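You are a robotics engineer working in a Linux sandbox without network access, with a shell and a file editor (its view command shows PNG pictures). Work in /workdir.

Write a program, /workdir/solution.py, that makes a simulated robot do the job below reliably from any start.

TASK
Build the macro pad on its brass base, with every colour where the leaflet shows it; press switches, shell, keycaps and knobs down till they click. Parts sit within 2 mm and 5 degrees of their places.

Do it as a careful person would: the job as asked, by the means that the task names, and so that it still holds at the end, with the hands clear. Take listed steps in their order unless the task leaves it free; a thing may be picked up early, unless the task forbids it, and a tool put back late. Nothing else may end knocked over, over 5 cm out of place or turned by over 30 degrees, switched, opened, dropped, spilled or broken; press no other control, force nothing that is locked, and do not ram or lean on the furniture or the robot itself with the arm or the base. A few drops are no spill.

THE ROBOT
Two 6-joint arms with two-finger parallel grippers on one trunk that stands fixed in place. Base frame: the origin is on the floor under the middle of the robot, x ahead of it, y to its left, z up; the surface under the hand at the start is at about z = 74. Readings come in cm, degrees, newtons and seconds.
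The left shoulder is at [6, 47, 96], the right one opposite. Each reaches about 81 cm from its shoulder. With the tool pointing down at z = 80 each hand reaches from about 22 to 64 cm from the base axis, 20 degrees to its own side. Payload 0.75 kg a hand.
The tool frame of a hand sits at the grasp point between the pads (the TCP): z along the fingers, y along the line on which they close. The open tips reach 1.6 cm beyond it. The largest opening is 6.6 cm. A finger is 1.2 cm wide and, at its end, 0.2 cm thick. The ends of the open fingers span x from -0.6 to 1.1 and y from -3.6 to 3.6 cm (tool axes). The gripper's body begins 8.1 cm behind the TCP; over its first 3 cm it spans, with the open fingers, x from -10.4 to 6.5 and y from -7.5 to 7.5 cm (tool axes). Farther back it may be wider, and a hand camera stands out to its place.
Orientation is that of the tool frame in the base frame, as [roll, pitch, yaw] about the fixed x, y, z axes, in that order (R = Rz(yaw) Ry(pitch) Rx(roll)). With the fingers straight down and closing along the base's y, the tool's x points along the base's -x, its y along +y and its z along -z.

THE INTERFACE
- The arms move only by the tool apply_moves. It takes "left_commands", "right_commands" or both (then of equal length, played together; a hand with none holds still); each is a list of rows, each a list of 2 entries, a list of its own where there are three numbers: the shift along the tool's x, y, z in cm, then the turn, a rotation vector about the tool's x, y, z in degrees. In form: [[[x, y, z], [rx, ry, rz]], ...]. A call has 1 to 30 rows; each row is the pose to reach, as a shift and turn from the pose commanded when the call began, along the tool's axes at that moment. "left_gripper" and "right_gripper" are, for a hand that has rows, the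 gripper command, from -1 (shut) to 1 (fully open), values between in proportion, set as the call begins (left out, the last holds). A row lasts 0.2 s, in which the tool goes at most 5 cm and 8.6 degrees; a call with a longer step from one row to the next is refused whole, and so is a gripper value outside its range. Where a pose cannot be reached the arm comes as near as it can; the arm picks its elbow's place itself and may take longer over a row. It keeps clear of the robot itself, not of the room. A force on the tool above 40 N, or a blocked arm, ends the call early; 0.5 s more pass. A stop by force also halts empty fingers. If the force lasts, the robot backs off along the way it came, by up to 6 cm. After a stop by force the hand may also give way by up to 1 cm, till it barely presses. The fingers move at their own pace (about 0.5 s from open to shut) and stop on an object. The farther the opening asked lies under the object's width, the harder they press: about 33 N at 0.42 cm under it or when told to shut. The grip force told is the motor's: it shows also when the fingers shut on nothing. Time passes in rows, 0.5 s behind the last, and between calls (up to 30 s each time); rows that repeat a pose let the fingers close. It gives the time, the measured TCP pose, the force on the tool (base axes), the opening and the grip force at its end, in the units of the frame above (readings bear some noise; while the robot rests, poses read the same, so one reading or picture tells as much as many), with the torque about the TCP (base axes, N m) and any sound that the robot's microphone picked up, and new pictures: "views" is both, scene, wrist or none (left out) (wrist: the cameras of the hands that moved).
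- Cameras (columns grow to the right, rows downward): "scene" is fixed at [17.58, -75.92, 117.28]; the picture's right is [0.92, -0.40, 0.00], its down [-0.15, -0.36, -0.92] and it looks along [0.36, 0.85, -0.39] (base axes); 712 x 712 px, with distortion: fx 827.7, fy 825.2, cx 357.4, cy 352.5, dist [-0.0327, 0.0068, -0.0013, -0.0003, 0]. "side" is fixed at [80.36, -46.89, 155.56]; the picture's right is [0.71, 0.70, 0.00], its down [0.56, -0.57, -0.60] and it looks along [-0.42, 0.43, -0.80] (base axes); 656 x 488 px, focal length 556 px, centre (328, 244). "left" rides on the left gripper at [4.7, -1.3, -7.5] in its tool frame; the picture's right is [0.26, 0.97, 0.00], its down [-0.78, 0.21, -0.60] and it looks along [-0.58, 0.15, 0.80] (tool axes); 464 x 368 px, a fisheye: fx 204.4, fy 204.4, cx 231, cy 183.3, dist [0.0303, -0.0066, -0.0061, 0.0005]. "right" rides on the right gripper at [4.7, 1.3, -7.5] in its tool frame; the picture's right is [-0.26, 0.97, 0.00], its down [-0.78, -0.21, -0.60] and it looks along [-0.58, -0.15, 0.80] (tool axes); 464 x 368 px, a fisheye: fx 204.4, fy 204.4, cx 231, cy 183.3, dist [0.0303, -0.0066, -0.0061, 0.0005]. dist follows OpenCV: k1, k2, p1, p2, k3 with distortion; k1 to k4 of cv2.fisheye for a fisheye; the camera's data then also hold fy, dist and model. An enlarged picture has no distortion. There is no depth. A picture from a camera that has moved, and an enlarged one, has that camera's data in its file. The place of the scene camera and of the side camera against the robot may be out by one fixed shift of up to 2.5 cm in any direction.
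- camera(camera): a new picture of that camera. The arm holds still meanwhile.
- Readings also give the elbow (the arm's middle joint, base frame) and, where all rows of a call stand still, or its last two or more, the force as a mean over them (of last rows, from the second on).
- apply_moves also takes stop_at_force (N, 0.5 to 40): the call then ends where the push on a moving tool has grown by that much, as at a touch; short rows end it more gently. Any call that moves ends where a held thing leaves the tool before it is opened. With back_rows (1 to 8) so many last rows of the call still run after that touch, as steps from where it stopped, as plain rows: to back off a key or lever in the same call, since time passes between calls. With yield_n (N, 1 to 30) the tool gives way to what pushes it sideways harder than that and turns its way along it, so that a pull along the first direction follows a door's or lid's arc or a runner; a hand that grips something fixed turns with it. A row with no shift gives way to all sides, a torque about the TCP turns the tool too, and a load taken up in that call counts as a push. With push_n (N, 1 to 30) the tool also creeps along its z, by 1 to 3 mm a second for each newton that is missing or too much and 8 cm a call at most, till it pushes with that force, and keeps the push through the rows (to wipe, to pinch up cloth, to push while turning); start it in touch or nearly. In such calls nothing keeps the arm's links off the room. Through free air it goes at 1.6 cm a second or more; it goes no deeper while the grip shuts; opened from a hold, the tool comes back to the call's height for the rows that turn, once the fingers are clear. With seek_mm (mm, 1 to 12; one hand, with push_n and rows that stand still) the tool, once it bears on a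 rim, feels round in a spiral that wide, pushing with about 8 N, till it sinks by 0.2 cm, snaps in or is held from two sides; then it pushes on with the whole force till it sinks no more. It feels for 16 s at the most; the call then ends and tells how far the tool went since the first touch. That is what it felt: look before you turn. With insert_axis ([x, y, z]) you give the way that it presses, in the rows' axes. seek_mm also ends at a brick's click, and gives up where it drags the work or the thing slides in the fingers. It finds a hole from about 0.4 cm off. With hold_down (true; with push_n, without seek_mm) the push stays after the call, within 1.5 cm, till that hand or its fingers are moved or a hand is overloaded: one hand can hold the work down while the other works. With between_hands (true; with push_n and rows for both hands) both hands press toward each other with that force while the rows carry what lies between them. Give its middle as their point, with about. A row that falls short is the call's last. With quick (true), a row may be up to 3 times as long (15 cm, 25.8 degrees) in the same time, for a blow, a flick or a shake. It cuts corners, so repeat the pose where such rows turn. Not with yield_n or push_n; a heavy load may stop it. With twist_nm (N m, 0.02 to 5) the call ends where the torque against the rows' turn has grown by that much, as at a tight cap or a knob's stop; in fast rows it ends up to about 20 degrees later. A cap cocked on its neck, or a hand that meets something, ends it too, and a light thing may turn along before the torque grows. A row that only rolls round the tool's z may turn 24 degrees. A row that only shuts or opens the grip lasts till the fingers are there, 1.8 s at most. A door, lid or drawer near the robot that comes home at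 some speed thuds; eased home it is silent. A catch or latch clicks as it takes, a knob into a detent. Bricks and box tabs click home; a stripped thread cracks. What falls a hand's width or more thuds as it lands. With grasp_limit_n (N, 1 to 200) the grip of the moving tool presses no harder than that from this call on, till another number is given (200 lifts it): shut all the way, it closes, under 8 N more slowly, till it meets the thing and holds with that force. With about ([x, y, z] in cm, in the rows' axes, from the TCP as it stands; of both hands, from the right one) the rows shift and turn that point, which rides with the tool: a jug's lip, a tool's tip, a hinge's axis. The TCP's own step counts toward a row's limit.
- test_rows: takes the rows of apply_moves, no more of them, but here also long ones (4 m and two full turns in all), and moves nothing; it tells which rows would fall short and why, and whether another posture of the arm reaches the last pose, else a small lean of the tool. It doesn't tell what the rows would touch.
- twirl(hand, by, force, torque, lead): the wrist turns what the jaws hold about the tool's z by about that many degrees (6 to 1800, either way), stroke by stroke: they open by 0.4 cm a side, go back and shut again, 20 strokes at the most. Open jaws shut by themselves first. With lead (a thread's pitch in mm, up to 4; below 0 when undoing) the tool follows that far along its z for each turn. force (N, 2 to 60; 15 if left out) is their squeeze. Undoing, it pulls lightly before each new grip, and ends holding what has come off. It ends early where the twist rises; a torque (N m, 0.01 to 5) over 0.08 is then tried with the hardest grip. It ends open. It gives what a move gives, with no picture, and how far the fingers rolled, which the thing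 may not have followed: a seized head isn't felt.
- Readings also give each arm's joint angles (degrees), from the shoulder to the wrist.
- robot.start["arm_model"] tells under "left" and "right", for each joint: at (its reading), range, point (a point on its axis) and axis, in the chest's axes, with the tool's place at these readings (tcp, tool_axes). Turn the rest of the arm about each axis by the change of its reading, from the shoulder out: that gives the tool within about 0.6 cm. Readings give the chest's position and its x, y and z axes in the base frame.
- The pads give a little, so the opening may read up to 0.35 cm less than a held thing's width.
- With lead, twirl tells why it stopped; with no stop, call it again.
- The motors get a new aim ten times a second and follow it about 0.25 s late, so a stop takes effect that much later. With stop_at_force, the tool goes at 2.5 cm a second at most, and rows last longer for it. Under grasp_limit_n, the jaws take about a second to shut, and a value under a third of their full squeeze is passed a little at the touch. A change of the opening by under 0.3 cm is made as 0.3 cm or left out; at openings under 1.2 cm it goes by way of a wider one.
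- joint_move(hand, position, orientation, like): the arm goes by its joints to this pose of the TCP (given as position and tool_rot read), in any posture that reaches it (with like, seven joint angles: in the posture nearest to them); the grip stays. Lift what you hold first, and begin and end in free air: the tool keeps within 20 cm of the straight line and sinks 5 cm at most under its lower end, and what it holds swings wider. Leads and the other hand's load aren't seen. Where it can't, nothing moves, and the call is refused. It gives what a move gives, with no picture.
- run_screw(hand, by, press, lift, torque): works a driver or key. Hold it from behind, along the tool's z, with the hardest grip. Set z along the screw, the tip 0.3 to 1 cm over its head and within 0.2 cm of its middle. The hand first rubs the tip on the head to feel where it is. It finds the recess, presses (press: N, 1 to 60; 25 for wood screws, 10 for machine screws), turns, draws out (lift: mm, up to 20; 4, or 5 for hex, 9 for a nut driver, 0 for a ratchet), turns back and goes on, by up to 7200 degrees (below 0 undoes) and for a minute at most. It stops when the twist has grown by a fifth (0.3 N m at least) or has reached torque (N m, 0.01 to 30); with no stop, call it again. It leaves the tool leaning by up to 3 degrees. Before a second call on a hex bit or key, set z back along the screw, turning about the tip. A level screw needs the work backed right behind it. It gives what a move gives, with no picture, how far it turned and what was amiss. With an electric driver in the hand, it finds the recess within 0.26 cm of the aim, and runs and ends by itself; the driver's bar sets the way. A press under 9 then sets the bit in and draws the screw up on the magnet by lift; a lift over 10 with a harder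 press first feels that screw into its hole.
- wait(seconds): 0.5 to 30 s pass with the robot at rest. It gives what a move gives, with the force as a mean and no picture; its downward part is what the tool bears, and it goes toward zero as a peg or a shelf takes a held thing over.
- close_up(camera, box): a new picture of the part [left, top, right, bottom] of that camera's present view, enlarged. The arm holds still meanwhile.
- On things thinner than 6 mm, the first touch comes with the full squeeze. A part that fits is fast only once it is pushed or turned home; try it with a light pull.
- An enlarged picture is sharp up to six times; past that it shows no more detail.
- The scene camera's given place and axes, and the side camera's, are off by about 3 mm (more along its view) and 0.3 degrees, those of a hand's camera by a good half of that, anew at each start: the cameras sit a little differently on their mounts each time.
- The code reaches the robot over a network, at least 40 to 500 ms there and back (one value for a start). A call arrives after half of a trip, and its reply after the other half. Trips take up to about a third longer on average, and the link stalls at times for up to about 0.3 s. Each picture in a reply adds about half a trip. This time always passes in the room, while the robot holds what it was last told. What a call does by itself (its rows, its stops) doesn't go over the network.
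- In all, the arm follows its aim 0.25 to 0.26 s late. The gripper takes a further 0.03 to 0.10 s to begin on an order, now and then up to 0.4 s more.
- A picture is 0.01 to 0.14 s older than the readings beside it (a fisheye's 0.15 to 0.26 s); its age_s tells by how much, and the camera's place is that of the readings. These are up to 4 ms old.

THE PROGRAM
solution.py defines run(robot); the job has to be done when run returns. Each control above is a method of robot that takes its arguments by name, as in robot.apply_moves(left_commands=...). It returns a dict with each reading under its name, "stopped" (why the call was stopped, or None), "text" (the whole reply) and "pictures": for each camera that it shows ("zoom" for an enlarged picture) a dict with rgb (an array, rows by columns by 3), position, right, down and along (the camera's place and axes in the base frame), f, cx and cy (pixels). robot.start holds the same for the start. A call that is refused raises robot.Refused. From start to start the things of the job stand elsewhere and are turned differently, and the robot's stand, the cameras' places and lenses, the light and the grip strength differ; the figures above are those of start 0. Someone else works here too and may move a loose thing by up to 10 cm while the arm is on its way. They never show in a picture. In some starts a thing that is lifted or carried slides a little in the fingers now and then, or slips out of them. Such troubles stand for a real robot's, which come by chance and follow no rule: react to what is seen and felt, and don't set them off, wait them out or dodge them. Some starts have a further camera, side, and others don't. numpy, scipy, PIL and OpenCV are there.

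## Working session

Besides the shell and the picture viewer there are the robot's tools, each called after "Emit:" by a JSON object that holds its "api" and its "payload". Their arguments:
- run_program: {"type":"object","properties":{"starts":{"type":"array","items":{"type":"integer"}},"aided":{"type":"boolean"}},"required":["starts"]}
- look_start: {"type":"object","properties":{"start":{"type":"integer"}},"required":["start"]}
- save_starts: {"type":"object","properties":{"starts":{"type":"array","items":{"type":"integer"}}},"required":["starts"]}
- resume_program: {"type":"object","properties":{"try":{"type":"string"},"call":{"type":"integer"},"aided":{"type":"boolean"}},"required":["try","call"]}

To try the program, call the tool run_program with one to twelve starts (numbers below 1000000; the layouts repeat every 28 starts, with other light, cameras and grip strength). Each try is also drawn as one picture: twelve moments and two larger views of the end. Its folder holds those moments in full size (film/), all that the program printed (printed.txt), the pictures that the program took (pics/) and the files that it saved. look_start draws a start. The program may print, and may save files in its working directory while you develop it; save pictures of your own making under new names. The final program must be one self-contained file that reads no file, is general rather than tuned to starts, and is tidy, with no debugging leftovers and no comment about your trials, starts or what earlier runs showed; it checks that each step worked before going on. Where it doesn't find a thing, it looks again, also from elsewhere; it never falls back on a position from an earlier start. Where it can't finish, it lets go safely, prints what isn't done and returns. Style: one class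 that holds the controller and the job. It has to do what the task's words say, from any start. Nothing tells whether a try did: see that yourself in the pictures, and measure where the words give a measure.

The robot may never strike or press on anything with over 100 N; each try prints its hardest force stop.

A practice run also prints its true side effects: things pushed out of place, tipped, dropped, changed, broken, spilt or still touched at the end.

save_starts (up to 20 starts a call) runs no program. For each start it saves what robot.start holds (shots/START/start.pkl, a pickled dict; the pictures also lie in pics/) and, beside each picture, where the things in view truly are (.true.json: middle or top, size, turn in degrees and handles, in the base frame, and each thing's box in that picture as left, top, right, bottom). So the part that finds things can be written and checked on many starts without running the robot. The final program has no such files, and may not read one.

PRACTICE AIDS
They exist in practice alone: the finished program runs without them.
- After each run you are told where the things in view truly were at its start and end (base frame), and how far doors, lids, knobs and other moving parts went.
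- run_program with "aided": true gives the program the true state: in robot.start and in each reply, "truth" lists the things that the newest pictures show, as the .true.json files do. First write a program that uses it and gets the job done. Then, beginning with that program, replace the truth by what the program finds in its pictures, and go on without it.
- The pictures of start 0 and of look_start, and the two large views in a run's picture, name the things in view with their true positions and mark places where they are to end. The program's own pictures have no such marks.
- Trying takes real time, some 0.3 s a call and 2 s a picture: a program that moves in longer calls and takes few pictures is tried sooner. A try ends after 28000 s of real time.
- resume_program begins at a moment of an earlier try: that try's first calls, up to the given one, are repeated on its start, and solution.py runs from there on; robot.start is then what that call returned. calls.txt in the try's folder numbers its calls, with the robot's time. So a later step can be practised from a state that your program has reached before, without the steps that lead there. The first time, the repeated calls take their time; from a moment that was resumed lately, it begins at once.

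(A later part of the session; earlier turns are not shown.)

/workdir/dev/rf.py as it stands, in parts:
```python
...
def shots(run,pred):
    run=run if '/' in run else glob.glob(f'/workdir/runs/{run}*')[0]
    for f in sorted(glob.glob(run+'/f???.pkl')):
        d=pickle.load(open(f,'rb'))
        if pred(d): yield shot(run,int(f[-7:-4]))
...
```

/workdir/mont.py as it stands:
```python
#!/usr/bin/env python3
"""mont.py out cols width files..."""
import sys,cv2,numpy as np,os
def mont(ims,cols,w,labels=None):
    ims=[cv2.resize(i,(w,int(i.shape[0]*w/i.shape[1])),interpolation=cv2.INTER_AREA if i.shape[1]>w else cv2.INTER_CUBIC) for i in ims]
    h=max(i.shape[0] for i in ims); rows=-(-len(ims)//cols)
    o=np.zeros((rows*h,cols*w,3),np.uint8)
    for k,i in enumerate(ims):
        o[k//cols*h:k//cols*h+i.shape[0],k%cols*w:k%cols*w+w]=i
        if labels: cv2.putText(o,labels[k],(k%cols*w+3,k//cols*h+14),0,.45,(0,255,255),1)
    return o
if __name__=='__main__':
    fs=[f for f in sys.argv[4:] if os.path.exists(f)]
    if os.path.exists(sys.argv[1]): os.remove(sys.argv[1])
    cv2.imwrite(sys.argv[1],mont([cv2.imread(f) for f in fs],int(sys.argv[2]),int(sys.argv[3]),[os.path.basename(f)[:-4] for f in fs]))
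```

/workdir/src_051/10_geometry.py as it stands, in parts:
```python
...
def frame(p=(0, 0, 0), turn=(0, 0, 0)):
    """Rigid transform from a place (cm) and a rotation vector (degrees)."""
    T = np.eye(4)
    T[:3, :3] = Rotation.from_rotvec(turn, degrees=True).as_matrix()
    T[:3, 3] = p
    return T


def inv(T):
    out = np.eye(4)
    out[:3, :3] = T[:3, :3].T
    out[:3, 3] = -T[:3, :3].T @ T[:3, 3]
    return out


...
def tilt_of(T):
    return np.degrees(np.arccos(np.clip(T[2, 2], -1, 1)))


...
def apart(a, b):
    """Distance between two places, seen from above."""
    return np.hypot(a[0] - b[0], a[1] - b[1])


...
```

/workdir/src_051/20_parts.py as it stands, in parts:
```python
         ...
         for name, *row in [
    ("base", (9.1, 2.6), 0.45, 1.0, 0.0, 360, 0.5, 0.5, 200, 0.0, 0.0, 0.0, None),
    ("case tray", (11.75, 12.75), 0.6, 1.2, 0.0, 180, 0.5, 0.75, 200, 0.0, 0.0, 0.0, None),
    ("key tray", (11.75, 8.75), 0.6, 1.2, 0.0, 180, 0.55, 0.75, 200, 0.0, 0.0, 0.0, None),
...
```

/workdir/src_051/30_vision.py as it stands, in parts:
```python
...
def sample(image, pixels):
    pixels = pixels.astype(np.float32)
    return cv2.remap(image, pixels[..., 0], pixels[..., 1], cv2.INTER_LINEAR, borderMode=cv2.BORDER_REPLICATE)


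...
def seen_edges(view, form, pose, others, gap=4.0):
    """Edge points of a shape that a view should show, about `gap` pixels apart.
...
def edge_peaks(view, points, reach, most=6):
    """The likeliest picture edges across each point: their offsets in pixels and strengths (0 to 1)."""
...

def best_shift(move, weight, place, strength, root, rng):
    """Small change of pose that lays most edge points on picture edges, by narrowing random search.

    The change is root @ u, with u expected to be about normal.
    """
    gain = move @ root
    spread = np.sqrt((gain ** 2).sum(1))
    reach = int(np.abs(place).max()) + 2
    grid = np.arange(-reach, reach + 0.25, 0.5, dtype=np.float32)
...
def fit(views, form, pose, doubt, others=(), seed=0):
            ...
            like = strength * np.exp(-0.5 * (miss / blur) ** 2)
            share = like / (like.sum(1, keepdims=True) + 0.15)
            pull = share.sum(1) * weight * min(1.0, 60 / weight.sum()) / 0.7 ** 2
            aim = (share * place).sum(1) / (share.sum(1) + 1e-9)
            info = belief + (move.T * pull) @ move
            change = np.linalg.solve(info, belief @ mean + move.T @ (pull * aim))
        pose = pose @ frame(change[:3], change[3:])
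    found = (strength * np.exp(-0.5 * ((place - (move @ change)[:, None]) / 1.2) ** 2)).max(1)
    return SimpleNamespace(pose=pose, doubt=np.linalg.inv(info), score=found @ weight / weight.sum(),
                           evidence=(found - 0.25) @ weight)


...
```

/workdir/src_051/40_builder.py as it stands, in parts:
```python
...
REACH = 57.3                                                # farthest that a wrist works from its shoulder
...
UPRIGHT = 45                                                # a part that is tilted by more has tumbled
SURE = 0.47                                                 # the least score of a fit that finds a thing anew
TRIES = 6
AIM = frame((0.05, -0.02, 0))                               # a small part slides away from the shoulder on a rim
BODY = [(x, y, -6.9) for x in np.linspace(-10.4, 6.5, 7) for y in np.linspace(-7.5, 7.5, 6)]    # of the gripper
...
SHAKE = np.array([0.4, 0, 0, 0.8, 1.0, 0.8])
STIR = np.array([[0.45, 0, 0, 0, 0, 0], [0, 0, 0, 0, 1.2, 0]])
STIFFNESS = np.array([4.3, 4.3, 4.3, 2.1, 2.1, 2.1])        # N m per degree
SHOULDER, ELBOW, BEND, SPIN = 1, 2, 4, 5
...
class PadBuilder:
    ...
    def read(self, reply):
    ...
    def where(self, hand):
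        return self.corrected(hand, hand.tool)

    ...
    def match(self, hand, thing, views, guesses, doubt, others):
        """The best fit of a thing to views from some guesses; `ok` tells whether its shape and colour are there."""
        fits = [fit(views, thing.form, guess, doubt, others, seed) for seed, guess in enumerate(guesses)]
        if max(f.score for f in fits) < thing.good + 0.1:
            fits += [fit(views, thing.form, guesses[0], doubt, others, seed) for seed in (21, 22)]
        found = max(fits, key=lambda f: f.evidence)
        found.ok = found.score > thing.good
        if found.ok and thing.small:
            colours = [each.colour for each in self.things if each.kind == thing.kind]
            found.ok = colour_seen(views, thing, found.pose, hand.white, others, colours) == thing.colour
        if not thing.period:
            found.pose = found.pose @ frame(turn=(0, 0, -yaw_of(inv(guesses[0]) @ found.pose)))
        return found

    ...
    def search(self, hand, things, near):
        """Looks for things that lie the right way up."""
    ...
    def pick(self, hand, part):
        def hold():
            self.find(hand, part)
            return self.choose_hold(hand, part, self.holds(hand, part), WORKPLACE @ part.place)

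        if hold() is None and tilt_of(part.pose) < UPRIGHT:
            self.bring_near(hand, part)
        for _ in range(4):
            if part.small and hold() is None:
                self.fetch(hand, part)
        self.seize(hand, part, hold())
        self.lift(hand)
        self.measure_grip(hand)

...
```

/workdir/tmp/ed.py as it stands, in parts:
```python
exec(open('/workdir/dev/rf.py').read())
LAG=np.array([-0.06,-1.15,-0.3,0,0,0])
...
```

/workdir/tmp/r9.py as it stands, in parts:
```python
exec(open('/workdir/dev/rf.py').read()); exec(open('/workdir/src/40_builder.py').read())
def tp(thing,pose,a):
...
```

```bash
cd /workdir; cat dev/rf.py; cat dev/hook.py; cat tmp/mg.py; cat lg.sh; ls runs | tail -30
```

```text
exec(open('/workdir/dev/v.py').read())
import re
_P={}
def picfiles(run):
    if run not in _P:
        fs=[f for f in sorted(glob.glob(run+'/pics/*.png'),key=lambda f:int(os.path.basename(f).split('_')[0])) if not os.path.basename(f).startswith('000')]
        m=re.findall(r'END .* pics (\d+)',open(run+'/log.txt').read())
        _P[run]=fs[-int(m[0]):] if m else fs
    return _P[run]
def TH(): return {t.name:t for t in things_of_the_job()}
THINGS=TH()
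def shot(run,n):
    run=run if '/' in run else glob.glob(f'/workdir/runs/{run}*')[0]
    d=SimpleNamespace(**pickle.load(open(f'{run}/f{n:03d}.pkl','rb')))
    d.views=[SimpleNamespace(**v,rgb=np.ascontiguousarray(cv2.imread(picfiles(run)[v['index']-1])[...,::-1]),slopes=None) for v in d.views]
    d.thing=THINGS[d.name]; d.form=d.form or d.thing.form
    forms=[finger_shape(max(d.opening-.1,0))]
    if d.held and d.ctx!='measure_grip': forms.append(THINGS[d.held].form)
    d.others=list(zip(forms,d.others)); d.n=n
    return d
def shots(run,pred):
    run=run if '/' in run else glob.glob(f'/workdir/runs/{run}*')[0]
    for f in sorted(glob.glob(run+'/f???.pkl')):
        d=pickle.load(open(f,'rb'))
        if pred(d): yield shot(run,int(f[-7:-4]))
def p6(T): return np.r_[T[:3,3],turn_of(T@frame(turn=(0,0,-yaw_of(T))))[:2],yaw_of(T)]


import pickle, time, traceback
np.set_printoptions(precision=2,suppress=True,linewidth=220)
LOG=open('log.txt','w',buffering=1)
def say(*a): print(*a,file=LOG)
def draw(v,items,others=(),k=1):
    im=cv2.resize(v.rgb[...,::-1],None,fx=k,fy=k,interpolation=cv2.INTER_CUBIC)
    for i,(form,pose) in enumerate(items):
        s=seen_edges(v,form,pose,list(others)+[it for j,it in enumerate(items) if j!=i],4.0)
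        for p in s.pixels: cv2.circle(im,tuple(np.round(((p+.5)*k-.5)*16).astype(int)),14,[(0,0,255),(255,0,255),(255,255,0)][i%3],-1,cv2.LINE_AA,4)
    return im
def p6(T): return np.r_[T[:3,3],turn_of(T@frame(turn=(0,0,-yaw_of(T))))[:2],yaw_of(T)]
class Dev(PadBuilder):
    def __init__(s,robot):
        s.n=0; s.truth={}; s.shots=0; s.t=0; s.log=[]; s.pics=0; s.depth=0; s.ctx=[]
        super().__init__(robot); s.note(robot.start)
    def note(s,r):
        held=[h.held.name for h in s.hands if h.held]
        for t in r.get('truth') or []:
            o=s.truth.get(t['name']); s.truth[t['name']]=t
            if o and 'size' in t and np.linalg.norm(np.subtract(o['centre'],t['centre']))>.45 and not any(all(w in t['name'].split() for w in n.split()) for n in held):
                say('   MOVED',s.n,t['name'],o['centre'],o['yaw'],'->',t['centre'],t['yaw'],'tilt',t['tilt'],t['foot_top_z'])
        s.t=r.get('t',s.t)
    def call(s,control,**k):
        s.n+=1; r=super().call(control,**k); s.note(r)
        if 'left_position' in r:
            for h in s.hands: h.force=np.array(r[h.name+'_ft_force'])
            s.log.append((s.n,control,[(x.joints,x.force,x.tool,x.command) for x in s.hands]))
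        for line in r['text'].split('\n'):
            if line.startswith('heard'): say('   SOUND',s.n,line[:200])
        if r.get('stopped'): say('   STOPPED',s.n,r['stopped'])
        return r
    def trd(s,name):
        for k,t in s.truth.items():
            if all(w in k.split() for w in name.split()): return t
    def true(s,name):
        t=s.trd(name); return frame((*t['centre'][:2],t['foot_top_z'][0]),(0,0,t['yaw'])) if t else None
    def err(s,thing):
        t=s.trd(thing.name)
        if not t: return ''
        return f"err {(p6(thing.pose)-p6(s.true(thing.name)))[[0,1,2,5]]} tilt {tilt_of(thing.pose):.1f}/{t['tilt']}"
    def picture(s,hand,box=None):
        v=super().picture(hand,box); s.pics+=1; v.index=s.pics; return v
    def match(s,hand,thing,views,guesses,doubt,others,*a):
        pose=guesses[0]; t=time.process_time(); f=super().match(hand,thing,views,guesses,doubt,others,*a); s.shots+=1; t=time.process_time()-t
        if views:
            ims=[cv2.resize(draw(v,[(thing.form,f.pose)],others),(464,464)) for v in views]; cv2.imwrite(f'v{s.shots:03d}_m.jpg',np.hstack(ims),[cv2.IMWRITE_JPEG_QUALITY,85])
            pickle.dump(dict(views=[{k:x for k,x in vars(v).items() if k not in('rgb','slopes')} for v in views],form=thing.form if thing.kind=='base' else None,pose=pose,doubt=doubt,others=[p for _,p in others],opening=hand.opening,held=hand.held and hand.held.name,white=hand.white,found=f,name=thing.name,ctx=s.ctx[-1],true=s.trd(thing.name)),open(f'f{s.shots:03d}.pkl','wb'))
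        say('  '*s.depth+f'[{s.n}] v{s.shots} {s.ctx[-1]} {thing.name}',p6(f.pose),'d',gap(pose,f.pose),f'{f.score:.2f} e{f.evidence:.0f} {t:.1f}s','' if f.ok else 'NO'); return f
    def lower(s,hand,goal,*a,**k):
        n=s.n; z=super().lower(hand,goal,*a,**k); say('  '*s.depth+f'[{s.n}] lower {s.n-n} {a}',gap(goal,s.where(hand)),hand.force,hand.opening); return z
    def bear(s,hand,force):
        z=hand.tool[2,3]; super().bear(hand,force); say('  '*s.depth+f'[{s.n}] bear {force} dz {hand.tool[2,3]-z:.2f}',hand.force,hand.opening)
    def keep(s,tag):
        d={k:v for k,v in vars(s).items() if k not in('robot','log')}
        for x in s.hands: x.eye.slopes=None
        pickle.dump(d,open(f'state_{s.n}.pkl','wb')); say(f'== {tag}: call {s.n} t {s.t:.0f}')
def traced(name,loud):
    inner=getattr(PadBuilder,name)
    def f(s,*a,**k):
        thing=next((x for x in a if hasattr(x,'kind')),None)
        if name in('assemble','put_back'): s.keep(name+' '+thing.name)
        if loud: say('  '*s.depth+f'[{s.n}] > {name}',*[x.name for x in a if hasattr(x,'name')],*[x for x in a if isinstance(x,np.ndarray) and x.ndim==1],*[f'hold {p6(x.grip@frame(TIP)@inv(DOWN))} cost {x.cost:.2f}' for x in a if hasattr(x,'cost')])
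        s.depth+=loud; s.ctx.append(name)
        try: r=inner(s,*a,**k)
        except Exception as e:
            if not getattr(e,'told',0): e.told=1; say('  '*s.depth+f'[{s.n}] TROUBLE in {name}: {e}','' if type(e) is Trouble else traceback.format_exc())
            raise
        finally: s.depth-=loud; s.ctx.pop()
        if name in('confirm','measure') and r: say('  '*s.depth+'   ',s.err(thing),'hand',a[0].error)
        if name=='seize': say('  '*s.depth+'    grip',a[0].opening,a[0].force)
        if name=='sits':
            A,B=s.true('base'),s.true(thing.name)
            say('  '*s.depth+'    SITS',r,*([p6(inv(A@thing.place)@B)[[0,1,2,5]],s.trd(thing.name)['tilt']] if A is not None and B is not None else []))
        return r
    setattr(Dev,name,f)
for n in 'assemble put_back fetch track_down look_out seize drag haul insert tap recover let_go stir put_down lies_ready ready_pad'.split():
    if hasattr(PadBuilder,n): traced(n,1)
for n in 'examine confirm measure measure_grip sits pick search'.split(): traced(n,0)
def resumed(robot,path):
    b=Dev.__new__(Dev); vars(b).update(pickle.load(open('/workdir/runs/'+path+'.pkl','rb'))); b.robot=robot; b.log=[]; b.pics=0; b.mating=None; b.read(robot.start)
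    for t,new in zip(b.things,things_of_the_job()):
        for k,v in vars(new).items():
            if not hasattr(t,k) or (t is not b.pad and (k in KINDS[t.kind] or k in('form','place'))): setattr(t,k,v)
    return b
def guarded(b,f):
    try: f()
    except Exception: say(traceback.format_exc()); print(traceback.format_exc()[-300:])
    finally: say('END',b.n,'t',b.t,'pics',b.pics,'cpu',time.process_time()); pickle.dump(b.log,open('joints.pkl','wb'))
import re,glob,sys,collections,numpy as np
D=collections.defaultdict(list)
for f in sorted(sum([glob.glob(f'/workdir/runs/{r}_*/log.txt') for r in sys.argv[1:]],[])):
    best={}
    for l in open(f):
        m=re.search(r'\[(\d+)\] v(\d+) (\w+) (\w+) ([a-z ]+) \[.*\] (\d\.\d\d) e(-?\d+)',l)
        if m:
            k=(m[1],m[3],m[4],m[5]); best[k]=max(best.get(k,(0,)),(float(m[6]),f.split('/')[-2][-3:]+':'+m[2]+m[4][:2]))
    for (n,ctx,col,kind),v in best.items(): D[kind,ctx].append(v)
for k in sorted(D):
    v=sorted(D[k]); s=np.array([x[0] for x in v])
    if k[1] in('confirm','examine'):
        print(k,len(v),'hist',dict(zip(*[x.tolist() for x in np.unique((s*20).astype(int)*5,return_counts=True)])))
    else:
        v=[x for x in v if x[0]>0]
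        print(k,len(v),'p5/50',np.percentile(s,[5,50]).round(2),' '.join(f'{a:.2f}@{b}' for a,b in v[:5]))
#!/bin/bash
# lg.sh run_start from to : log lines between two call numbers
d=$(ls -d /workdir/runs/*$1* | tail -1)
awk -v a=$2 -v b=$3 '{ if (match($0,/\[[0-9]+\]/)) n=substr($0,RSTART+1,RLENGTH-2)+0; if (n>=a && n<=b) print }' $d/log.txt | grep -v "${4:-MOVED}" | sed -e 's/^ *//' -e 's/  */ /g' -e 's/\[ /[/g' -e 's/ \]/]/g' | cut -c1-170
045_start251
046_start244
047_start244
048_start244
049_start244
050_start236
050_start251
050_start252
050_start253
050_start254
050_start255
050_start256
050_start257
050_start258
050_start259
050_start260
050_start261
051_start262
051_start263
051_start265
051_start266
051_start267
051_start268
051_start269
051_start270
051_start271
051_start272
051_start273
051_start274
052_start262
```

```bash
cd /workdir; python3 tmp/mg.py 043 050 051; grep -n "brass base" runs/051_start265/log.txt | grep " v[0-9]" | sed -e 's/  */ /g' | cut -c1-170 | tail -42
```

```text
('base', 'confirm') 258 hist {5: 77, 10: 62, 15: 58, 20: 13, 55: 2, 60: 8, 65: 7, 70: 26, 75: 5}
('base', 'measure') 2106 p5/50 [0.49 0.65] 0.07@236:290br 0.09@236:284br 0.09@236:296br 0.46@265:489br 0.46@265:492br
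('board', 'confirm') 36 hist {70: 3, 75: 26, 80: 7}
('board', 'measure') 108 p5/50 [0.73 0.78] 0.71@268:34gr 0.73@231:39gr 0.73@236:34gr 0.73@244:34gr 0.73@260:36gr
('board', 'measure_grip') 110 p5/50 [0.71 0.76] 0.65@265:77gr 0.67@260:37gr 0.67@262:35gr 0.68@236:35gr 0.70@270:55gr
('case tray', 'confirm') 64 hist {20: 1, 30: 2, 40: 2, 60: 2, 65: 5, 70: 20, 75: 22, 80: 8, 85: 2}
('case tray', 'measure') 122 p5/50 [0.67 0.73] 0.63@244:45bl 0.65@265:483bl 0.66@231:50bl 0.66@260:46bl 0.66@260:49bl
('key tray', 'confirm') 60 hist {70: 1, 80: 2, 85: 35, 90: 22}
('key tray', 'measure') 106 p5/50 [0.75 0.81] 0.68@263:79bl 0.74@261:275bl 0.74@274:277bl 0.75@257:274bl 0.75@269:71bl
('keycap', 'confirm') 332 hist {25: 1, 40: 4, 45: 2, 50: 2, 55: 13, 60: 47, 65: 5, 70: 5, 75: 81, 80: 101, 85: 71}
('keycap', 'examine') 36 hist {25: 2, 30: 1, 35: 1, 40: 3, 45: 10, 50: 5, 65: 2, 70: 2, 80: 6, 85: 4}
('keycap', 'measure') 521 p5/50 [0.63 0.82] 0.01@256:185gr 0.01@274:195ye 0.04@273:209gr 0.53@270:265gr 0.56@231:238gr
('keycap', 'measure_grip') 537 p5/50 [0.74 0.79] 0.70@225:256gr 0.70@249:224gr 0.71@253:249gr 0.71@263:236gr 0.72@257:178re
('knob', 'confirm') 203 hist {15: 18, 20: 39, 25: 5, 30: 2, 50: 2, 55: 21, 60: 47, 65: 41, 70: 24, 75: 4}
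('knob', 'measure') 198 p5/50 [0.55 0.62] 0.52@260:327si 0.53@247:224go 0.54@224:247si 0.54@260:328si 0.54@262:268si
('knob', 'measure_grip') 215 p5/50 [0.52 0.59] 0.47@247:244si 0.48@231:266si 0.48@247:240si 0.49@231:270si 0.50@224:250si
('plate', 'confirm') 71 hist {65: 1, 70: 16, 75: 31, 80: 23}
('plate', 'measure') 114 p5/50 [0.69 0.8 ] 0.64@247:53si 0.68@236:45si 0.68@236:53si 0.68@236:57si 0.69@236:46si
('plate', 'measure_grip') 116 p5/50 [0.68 0.77] 0.66@236:56si 0.67@236:49si 0.67@236:53si 0.67@236:61si 0.68@236:47si
('shell', 'confirm') 174 hist {20: 5, 25: 7, 30: 44, 35: 32, 40: 11, 45: 4, 75: 3, 80: 3, 85: 21, 90: 44}
('shell', 'measure') 107 p5/50 [0.76 0.85] 0.04@236:172cr 0.29@244:153cr 0.74@236:159cr 0.74@236:186cr 0.75@244:168cr
('shell', 'measure_grip') 111 p5/50 [0.7  0.75] 0.69@255:147cr 0.70@225:186cr 0.70@252:168cr 0.70@260:221cr 0.70@262:181cr
('switch', 'confirm') 338 hist {5: 9, 10: 6, 15: 12, 20: 2, 30: 3, 35: 2, 40: 2, 50: 20, 55: 53, 60: 145, 65: 83, 70: 1}
('switch', 'examine') 34 hist {5: 1, 15: 3, 20: 1, 25: 2, 30: 5, 35: 3, 40: 1, 45: 2, 50: 2, 55: 8, 60: 5, 65: 1}
('switch', 'measure') 579 p5/50 [0.48 0.59] 0.24@251:184wh 0.30@251:117te 0.32@251:181wh 0.39@251:191wh 0.40@231:122pu
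('switch', 'measure_grip') 790 p5/50 [0.37 0.46] 0.18@251:126te 0.23@236:117or 0.30@262:99pu 0.31@251:193wh 0.31@251:199wh
909: [1274] v454 confirm brass base [ 73.69 -8.49 74.91 -1.91 -1.12 -122.25] d [-0.78 0.38 0.91 -1.93 -1.09 2.11] 0.16 e-63 0.4s NO
910: [1275] v455 confirm brass base [44.54 5.95 74.07 -0.05 -0.23 -2.11] d [-0.18 -0.05 0.07 -0.05 -0.23 1.1 ] 0.11 e-128 0.4s NO
911: [1276] v456 confirm brass base [ 60.81 13.39 73.9 -0.37 -0.46 -93.09] d [ 0.13 0.08 -0.1 -0.38 -0.45 1.78] 0.07 e-148 0.4s NO
913: [1279] v457 confirm brass base [46.61 5.32 74.26 -0. -0.36 -2.41] d [-0. -0.1 0.26 -0.01 -0.36 0.79] 0.11 e-72 0.3s NO
914: [1280] v458 confirm brass base [ 60.87 -28.98 73.45 -0.3 -2.62 -93.17] d [ 0.74 -0.32 -0.55 -0.34 -2.61 1.71] 0.19 e-28 0.3s NO
915: [1281] v459 confirm brass base [ 77.66 -5.3 73.71 1.52 0.49 -114.65] d [ 0.22 -0.16 -0.29 1.52 0.5 -0.12] 0.16 e-79 0.5s NO
916: [1282] v460 confirm brass base [42.59 5.49 74.22 -0.01 -0.37 -2.36] d [ 0.03 0.08 0.22 -0.01 -0.37 0.84] 0.09 e-109 0.4s NO
918: [1285] v461 confirm brass base [ 61.32 -32.29 73.98 0.22 -0.63 -92.98] d [ 0.1 0.01 -0.02 0.23 -0.63 -1.38] 0.18 e-49 0.5s NO
919: [1286] v462 confirm brass base [ 51.23 -17.15 73.99 0.04 0.11 -2.55] d [ 0.02 0.01 -0.01 0.05 0.11 0.65] 0.18 e-51 0.4s NO
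920: [1287] v463 confirm brass base [ 61.56 -28.32 73.96 0.24 -0.78 -92.95] d [ 0.07 -0.08 -0.04 0.25 -0.78 -1.35] 0.17 e-57 0.5s NO
921: [1288] v464 confirm brass base [ 61.11 -36.34 73.94 -0.36 -0.64 -93.27] d [ 0.16 0.01 -0.06 -0.36 -0.63 1.61] 0.15 e-76 0.5s NO
923: [1292] v465 confirm brass base [ 48.41 -46.31 73.98 0.11 0.01 -2.71] d [ 0.03 -0.09 -0.02 0.11 0.01 0.5 ] 0.14 e-95 0.6s NO
924: [1293] v466 confirm brass base [ 37.76 -38.05 73.98 -0.43 0.01 -93.36] d [-0.08 0.06 -0.02 -0.43 0.02 1.51] 0.07 e-136 0.4s NO
925: [1294] v467 confirm brass base [ 44.33 -46.13 74.03 -0.08 -0.02 -2.71] d [ 0. 0.09 0.03 -0.08 -0.02 0.49] 0.06 e-150 0.6s NO
926: [1295] v468 confirm brass base [ 20.45 -24.04 74.25 0.13 -0.2 -92.43] d [-0.35 -0.26 0.25 0.13 -0.2 -0.83] 0.10 e-75 0.3s NO
928: [1298] v469 confirm brass base [ 39.13 -30.52 73.99 0.18 -0.09 -92.62] d [-0.08 0.02 -0.01 0.18 -0.08 -1.02] 0.08 e-116 0.4s NO
929: [1299] v470 confirm brass base [ 49.79 -45.66 73.99 -0.62 0.07 -2.58] d [ 0.03 0.02 -0.01 -0.62 0.07 0.63] 0.16 e-74 0.5s NO
930: [1301] v471 confirm brass base [ 38.87 -34.55 73.99 0.2 -0.08 -92.66] d [-0.07 0.04 -0.01 0.2 -0.08 -1.06] 0.08 e-283 0.7s NO
931: [1302] v472 confirm brass base [ 60.78 -36.47 74.36 0.51 0.72 -92.63] d [-0.33 0.02 0.36 0.51 0.72 -1.02] 0.17 e-68 0.4s NO
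933: [1305] v473 confirm brass base [ 54.45 -18.21 74.7 -0.12 -0.62 -3. ] d [-0.01 -0.66 0.7 -0.12 -0.62 0.2 ] 0.11 e-77 0.4s NO
934: [1306] v474 confirm brass base [ 52.24 -44.96 74.03 -0.85 0. -2.84] d [-0.05 0.17 0.03 -0.85 0. 0.36] 0.19 e-40 0.4s NO
935: [1307] v475 confirm brass base [ 61.95 -33.97 73.91 0.08 -1.49 -93.05] d [ 0.18 0.08 -0.09 0.1 -1.49 -1.45] 0.22 e-20 0.5s NO
936: [1308] v476 confirm brass base [ 61.68 -38.06 73.94 -0.51 -1.08 -93.35] d [ 0.19 0.05 -0.06 -0.52 -1.07 1.53] 0.14 e-80 0.5s NO
938: [1313] v477 confirm brass base [ 27.35 -2.14 73.97 -0.18 -0.44 -93. ] d [ 0.18 0.08 -0.03 -0.17 -0.44 -1.4 ] 0.62 e289 0.1s 
940: [1318] v478 measure brass base [ 27.39 -1.96 74.07 0.06 0.22 -94.58] d [ 0.12 0.15 0.08 0.06 0.23 -1.58] 0.49 e318 1.2s NO
941: [1318] v479 measure brass base [ 27.39 -1.96 74.07 0.06 0.32 -94.59] d [-0. 0. 0. 0. 0.1 -0. ] 0.48 e315 3.1s NO
971: [1352] v487 confirm brass base [ 27.92 -2.52 74.23 -1.05 -2.05 -92.84] d [ 0.05 0.15 0.23 -1.03 -2.06 -1.22] 0.64 e318 0.2s 
975: [1358] v488 measure brass base [ 27.53 -2.1 74.27 0.03 -0.21 -94.1 ] d [ 0.38 0.01 0.27 0.04 -0.2 -1.27] 0.46 e261 1.0s NO
976: [1358] v489 measure brass base [ 27.53 -2.1 74.27 0.1 -0.28 -94.1 ] d [ 0. 0. 0. 0.06 -0.07 -0. ] 0.46 e261 2.2s NO
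982: [1363] v490 confirm brass base [ 27.2 -2.08 73.98 -0.23 -0.99 -92.87] d [ 0.05 0.02 -0.02 -0.22 -1. -1.27] 0.62 e289 0.2s 
986: [1370] v491 measure brass base [ 27.51 -2.08 74.28 0.21 -0.25 -94.08] d [ 0.64 -0.08 0.28 0.22 -0.23 -1.22] 0.46 e261 1.1s NO
987: [1370] v492 measure brass base [ 27.51 -2.08 74.28 0.21 -0.3 -94.08] d [ 0. -0. -0. -0. -0.05 -0. ] 0.46 e259 2.7s NO
993: [1375] v493 confirm brass base [ 26.87 -2.02 73.97 -0.14 -0.65 -92.86] d [ 0. -0.02 -0.03 -0.13 -0.65 -1.26] 0.61 e282 0.2s 
997: [1382] v494 measure brass base [ 27.52 -2.1 74.3 0.23 -0.27 -94.07] d [ 0.84 -0.12 0.31 0.23 -0.25 -1.22] 0.50 e308 1.0s 
998: [1382] v495 measure brass base [ 27.52 -2.1 74.3 0.2 -0.34 -94.08] d [ 0. -0. -0. -0.02 -0.07 -0.01] 0.50 e308 2.8s NO
1001: [1389] v496 measure brass base [ 26.76 -1.97 73.98 0.04 -0.1 -92.77] d [-0.02 0.03 -0.01 0.04 -0.08 0.08] 0.48 e364 0.7s NO
1007: [1397] v497 confirm brass base [ 26.77 -1.98 73.95 -0.11 -0.55 -92.85] d [-0.02 0.02 -0.05 -0.1 -0.55 -1.25] 0.61 e280 0.2s 
1011: [1404] v498 measure brass base [ 26.7 -1.94 73.99 0.04 0.03 -92.85] d [ 0.07 0.02 -0.01 0.04 0.05 -0.03] 0.54 e402 1.1s 
1012: [1404] v499 measure brass base [ 26.69 -1.94 73.99 0.05 0.1 -92.85] d [-0. 0. 0. 0.01 0.07 0. ] 0.54 e403 2.1s 
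1015: [1410] v500 measure brass base [ 26.64 -1.98 73.99 0.11 0.07 -92.59] d [-0.03 -0.04 0. 0.11 0.09 0.24] 0.51 e413 0.6s 
1047: [1424] v501 measure brass base [ 48.93 -5.1 73.98 -0.43 -0.52 -87.32] d [-0.07 -0.01 -0.02 -0.43 -0.52 0.41] 0.54 e371 1.0s 
1048: [1424] v502 measure brass base [ 48.94 -5.1 73.97 -0.51 -0.84 -87.33] d [ 0.01 -0. -0. -0.08 -0.32 -0.01] 0.55 e378 2.8s 
```

```bash
cd /workdir; cat dev/v.py | head -20; cat > tmp/sat.py <<'EOF'
exec(open('/workdir/dev/rf.py').read())
import sys
def parts(d):
    pose=d.found.pose; F=[];W=[];S=[]
    for v in d.views:
        s=seen_edges(v,d.form,pose,d.others)
        if not len(s.rows): continue
        p,st=edge_peaks(v,s,4,4)
        F.append((st*np.exp(-.5*(p/1.2)**2)).max(1)); W.append(s.weight)
        line=s.pixels[:,None]+np.array([-4,0,4])[None,:,None]*s.normal[:,None]
        S.append(sample(v.rgb,line).min((1,2)))
    return map(np.concatenate,(F,W,S))
run=sys.argv[1]
for d in shots(run,lambda d:d['name']=='brass base' and d['ctx']=='measure'):
    if d.n%int(sys.argv[2]): continue
    F,W,S=parts(d)
    out=[]
    for th in (225,235,245):
        k=S>th; w=W*np.where(k,.15,1); out+= [k@W/W.sum(), F@w/w.sum()]
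    print(d.n,f'{d.found.score:.2f} {F@W/W.sum():.2f}',np.round(out,2))
EOF
python3 -W ignore tmp/sat.py 051_start265 4
```

```text
import glob,json,os,sys,pickle,time
sys.path.insert(0,'/workdir')
for _f in sorted(glob.glob('/workdir/src/[0-3]*.py')): exec(compile(open(_f).read(),_f,'exec'))
from mont import mont
np.set_printoptions(precision=2,suppress=True,linewidth=200)
def load(run,n,kind='zoom'):
    f=f'{run}/pics/{n:03d}_{kind}'; p=json.load(open(f+'.json')); p['rgb']=cv2.imread(f+'.png')[...,::-1]
    v=view_of(p); v.name=f'{n}'; return v
def draw(v,items,others=(),k=2,crop=None):
    im=cv2.resize(v.rgb[...,::-1],None,fx=k,fy=k,interpolation=cv2.INTER_CUBIC); allp=[]
    for i,(form,pose) in enumerate(items):
        s=seen_edges(v,form,pose,list(others)+[it for j,it in enumerate(items) if j!=i],3.0)
        for p in s.pixels: cv2.circle(im,tuple(np.round(((p+.5)*k-.5)*16).astype(int)),12,[(0,0,255),(255,0,255),(255,255,0)][i%3],-1,cv2.LINE_AA,4)
        allp.append(s.pixels)
    allp=np.vstack(allp)
    if crop is not None and len(allp):
        c=(allp.min(0)+allp.max(0))/2*k; w=int(((allp.max(0)-allp.min(0)).max()/2+crop)*k)
        im=cv2.getRectSubPix(im,(2*w,2*w),tuple(np.round(c)+.5))
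    return im
def ortho(v,pose,z,hx,hy,k=50,c=(0,0)):
68 0.68 0.68 [0.   0.68 0.   0.68 0.   0.68]
72 0.63 0.63 [0.   0.63 0.   0.63 0.   0.63]
80 0.63 0.62 [0.   0.62 0.   0.62 0.   0.62]
100 0.76 0.75 [0.   0.75 0.   0.75 0.   0.75]
108 0.64 0.64 [0.06 0.67 0.05 0.67 0.05 0.67]
116 0.62 0.62 [0.07 0.66 0.07 0.66 0.07 0.66]
120 0.56 0.55 [0.06 0.58 0.06 0.58 0.06 0.58]
128 0.61 0.60 [0.04 0.62 0.04 0.62 0.04 0.62]
144 0.59 0.59 [0.05 0.61 0.05 0.61 0.04 0.61]
148 0.60 0.60 [0.05 0.62 0.05 0.62 0.05 0.62]
164 0.60 0.59 [0.05 0.61 0.05 0.61 0.05 0.61]
180 0.60 0.59 [0.07 0.62 0.06 0.62 0.06 0.62]
184 0.54 0.54 [0.   0.54 0.   0.54 0.   0.54]
200 0.57 0.57 [0.05 0.59 0.05 0.59 0.04 0.59]
208 0.60 0.60 [0.  0.6 0.  0.6 0.  0.6]
276 0.53 0.53 [0.23 0.61 0.18 0.6  0.14 0.59]
288 0.57 0.57 [0.13 0.63 0.12 0.63 0.11 0.62]
304 0.55 0.54 [0.12 0.58 0.08 0.58 0.05 0.56]
424 0.48 0.48 [0.21 0.57 0.18 0.56 0.16 0.56]
488 0.46 0.46 [0.28 0.56 0.18 0.54 0.14 0.52]
492 0.46 0.46 [0.24 0.55 0.2  0.54 0.14 0.52]
496 0.48 0.48 [0.16 0.55 0.14 0.54 0.11 0.53]
500 0.51 0.51 [0.1  0.54 0.07 0.53 0.05 0.53]
```

```bash
cd /workdir; cat > tmp/br.py <<'EOF'
import glob,cv2,numpy as np,re
D={}
for f in glob.glob('/workdir/runs/*/pics/000_left.png')+glob.glob('/workdir/shots/*/pics/000_left.png'):
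    m=re.search(r'(?:start|shots/)(\d+)/',f)
    if 'runs' in f and int(f.split('/')[3][:3]) in (40,41,42,44,45,46,47,48,49,39,52): continue
    o=[]
    for h in('left','right'):
        im=cv2.imread(f.replace('left',h))
        if im is None: break
        g=im[60:300,80:380].min(2); o.append((int(np.percentile(g,80)),round(float((g>235).mean()),2)))
    if len(o)==2: D[int(m[1])]=o
print(len(D))
for k in (0,1):
    print(sorted([(v[k],s) for s,v in D.items()])[-8:]); print(sorted([(v[k],s) for s,v in D.items()])[:6])
EOF
python3 tmp/br.py
```

```text
118
[((225, 0.15), 23), ((226, 0.1), 117), ((229, 0.13), 29), ((229, 0.13), 149), ((231, 0.17), 248), ((244, 0.28), 188), ((246, 0.28), 122), ((247, 0.28), 220)]
[((136, 0.0), 187), ((136, 0.0), 269), ((149, 0.0), 121), ((152, 0.0), 6), ((156, 0.0), 112), ((156, 0.0), 250)]
[((231, 0.14), 154), ((233, 0.14), 252), ((233, 0.15), 117), ((233, 0.18), 237), ((241, 0.29), 273), ((254, 0.45), 248), ((255, 0.49), 23), ((255, 0.49), 265)]
[((149, 0.0), 4), ((149, 0.0), 200), ((155, 0.0), 249), ((157, 0.0), 5), ((158, 0.0), 121), ((158, 0.0), 186)]
```

```bash
cd /workdir; python3 - <<'EOF'
def sub(f,a,b):
    s=open(f).read(); assert s.count(a)==1,(f,a,s.count(a)); open(f,'w').write(s.replace(a,b))
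sub('src/20_parts.py','("base", (9.1, 2.6), 0.45, 1.0, 0.0, 360, 0.5,','("base", (9.1, 2.6), 0.45, 1.0, 0.0, 360, 0.42,')
B='src/40_builder.py'
sub(B,'< thing.good + 0.1:','< thing.good + (0.1 if thing.small else 0.18):')
sub(B,'TRIES = 6','TRIES = 8')
sub(B,'AIM = frame((0.05, -0.02, 0))                               #','AIM = frame((0.035, -0.04, 0))                              #')
sub(B,'STIR = np.array([[0.45,','STIR = np.array([[0.55,')
sub(B,'''        if hold() is None and tilt_of(part.pose) < UPRIGHT:
''','''        far = hold() is None or (part.small and apart(part.pose[:3, 3], hand.chain.points[SHOULDER]) > REACH - 0.6)
        if far and tilt_of(part.pose) < UPRIGHT:
''')
V='src/30_vision.py'
sub(V,'''def best_shift(''','''def blown_out(view, points):
    """Which points lie where the picture is too bright to show an edge."""
    line = points.pixels[:, None] + np.array([-4, 0, 4])[None, :, None] * points.normal[:, None]
    return sample(view.rgb, line).min((1, 2)) > 230


def best_shift(''')
sub(V,'''    return SimpleNamespace(pose=pose, doubt=np.linalg.inv(info), score=found @ weight / weight.sum(),
                           evidence=(found - 0.25) @ weight)''','''    fair = weight * np.where(np.concatenate([blown_out(v, s) for v, s in seen]), 0.35, 1)
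    return SimpleNamespace(pose=pose, doubt=np.linalg.inv(info), score=found @ fair / fair.sum(),
                           evidence=(found - 0.25) @ weight)''')
EOF
cat > tmp/sat2.py <<'EOF'
exec(open('/workdir/dev/rf.py').read())
import sys,collections
D=collections.defaultdict(list)
for d in shots(sys.argv[1],lambda d:d['ctx'] in('confirm','measure_grip','examine') or d['name']!='brass base'):
    if d.n>330 and d.n%3: continue
    F=[];W=[];S=[]
    for v in d.views:
        s=seen_edges(v,d.form,d.found.pose,d.others)
        if not len(s.rows): continue
        p,st=edge_peaks(v,s,4,4)
        F.append((st*np.exp(-.5*(p/1.2)**2)).max(1)); W.append(s.weight); S.append(blown_out(v,s))
    if not F: continue
    F,W,S=map(np.concatenate,(F,W,S)); w=W*np.where(S,.35,1)
    D[d.thing.kind,d.ctx,bool(d.found.ok)].append((F@W/W.sum(),F@w/w.sum()))
for k in sorted(D):
    a=np.array(D[k]); print(k,len(a),'min',a.min(0),'max',a.max(0))
EOF
python3 -W ignore tmp/sat2.py 051_start265
```

```text
('base', 'confirm', False) 119 min [0.05 0.09] max [0.23 0.41]
('base', 'confirm', True) 5 min [0.55 0.63] max [0.69 0.69]
('board', 'confirm', True) 2 min [0.57 0.57] max [0.77 0.77]
('board', 'measure', True) 5 min [0.74 0.74] max [0.77 0.77]
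('board', 'measure_grip', True) 3 min [0.65 0.65] max [0.76 0.76]
('case tray', 'confirm', False) 1 min [0.28 0.28] max [0.28 0.28]
('case tray', 'confirm', True) 2 min [0.47 0.47] max [0.68 0.68]
('case tray', 'measure', True) 5 min [0.55 0.55] max [0.65 0.65]
('key tray', 'confirm', True) 2 min [0.85 0.85] max [0.88 0.88]
('keycap', 'confirm', False) 2 min [0.41 0.49] max [0.44 0.53]
('keycap', 'confirm', True) 5 min [0.53 0.61] max [0.81 0.81]
('keycap', 'examine', True) 2 min [0.68 0.69] max [0.83 0.83]
('keycap', 'measure', True) 8 min [0.79 0.79] max [0.88 0.88]
('keycap', 'measure_grip', True) 6 min [0.72 0.72] max [0.84 0.84]
('knob', 'confirm', False) 5 min [0.19 0.19] max [0.27 0.27]
('knob', 'confirm', True) 2 min [0.54 0.54] max [0.73 0.73]
('plate', 'confirm', True) 4 min [0.61 0.61] max [0.75 0.75]
('plate', 'measure', True) 5 min [0.72 0.72] max [0.75 0.75]
('plate', 'measure_grip', True) 3 min [0.71 0.71] max [0.75 0.75]
('shell', 'confirm', True) 4 min [0.67 0.67] max [0.89 0.89]
('shell', 'measure', True) 5 min [0.78 0.78] max [0.89 0.89]
('shell', 'measure_grip', True) 3 min [0.7 0.7] max [0.85 0.85]
('switch', 'confirm', False) 29 min [0.04 0.09] max [0.19 0.33]
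('switch', 'confirm', True) 11 min [0.31 0.4 ] max [0.62 0.62]
('switch', 'examine', True) 2 min [0.55 0.55] max [0.6 0.6]
('switch', 'measure', True) 28 min [0.46 0.48] max [0.62 0.62]
('switch', 'measure_grip', True) 32 min [0.35 0.36] max [0.5 0.5]
```

```bash
cd /workdir; cp src_051/30_vision.py src/30_vision.py; sed -i 's/("base", (9.1, 2.6), 0.45, 1.0, 0.0, 360, 0.42,/("base", (9.1, 2.6), 0.45, 1.0, 0.0, 360, 0.38,/; s/("case tray", (11.75, 12.75), 0.6, 1.2, 0.0, 180, 0.5,/("case tray", (11.75, 12.75), 0.6, 1.2, 0.0, 180, 0.47,/' src/20_parts.py; sed -i 's/(0.1 if thing.small else 0.18)/(0.1 if thing.small else 0.2)/' src/40_builder.py; diff -r src src_051; cat tmp/full.py; ./build.sh dev/hook.py tmp/full.py
```

```text
diff -r src/20_parts.py src_051/20_parts.py
117,118c117,118
<     ("base", (9.1, 2.6), 0.45, 1.0, 0.0, 360, 0.38, 0.5, 200, 0.0, 0.0, 0.0, None),
<     ("case tray", (11.75, 12.75), 0.6, 1.2, 0.0, 180, 0.47, 0.75, 200, 0.0, 0.0, 0.0, None),
---
>     ("base", (9.1, 2.6), 0.45, 1.0, 0.0, 360, 0.5, 0.5, 200, 0.0, 0.0, 0.0, None),
>     ("case tray", (11.75, 12.75), 0.6, 1.2, 0.0, 180, 0.5, 0.75, 200, 0.0, 0.0, 0.0, None),
diff -r src/40_builder.py src_051/40_builder.py
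15,16c15,16
< TRIES = 8
< AIM = frame((0.035, -0.04, 0))                              # a small part slides away from the shoulder on a rim
---
> TRIES = 6
> AIM = frame((0.05, -0.02, 0))                               # a small part slides away from the shoulder on a rim
24c24
< STIR = np.array([[0.55, 0, 0, 0, 0, 0], [0, 0, 0, 0, 1.2, 0]])
---
> STIR = np.array([[0.45, 0, 0, 0, 0, 0], [0, 0, 0, 0, 1.2, 0]])
397c397
<         if max(f.score for f in fits) < thing.good + (0.1 if thing.small else 0.2):
---
>         if max(f.score for f in fits) < thing.good + 0.1:
849,850c849
<         far = hold() is None or (part.small and apart(part.pose[:3, 3], hand.chain.points[SHOULDER]) > REACH - 0.6)
<         if far and tilt_of(part.pose) < UPRIGHT:
---
>         if hold() is None and tilt_of(part.pose) < UPRIGHT:
def run(robot):
    b=Dev(robot); guarded(b,b.run)
```

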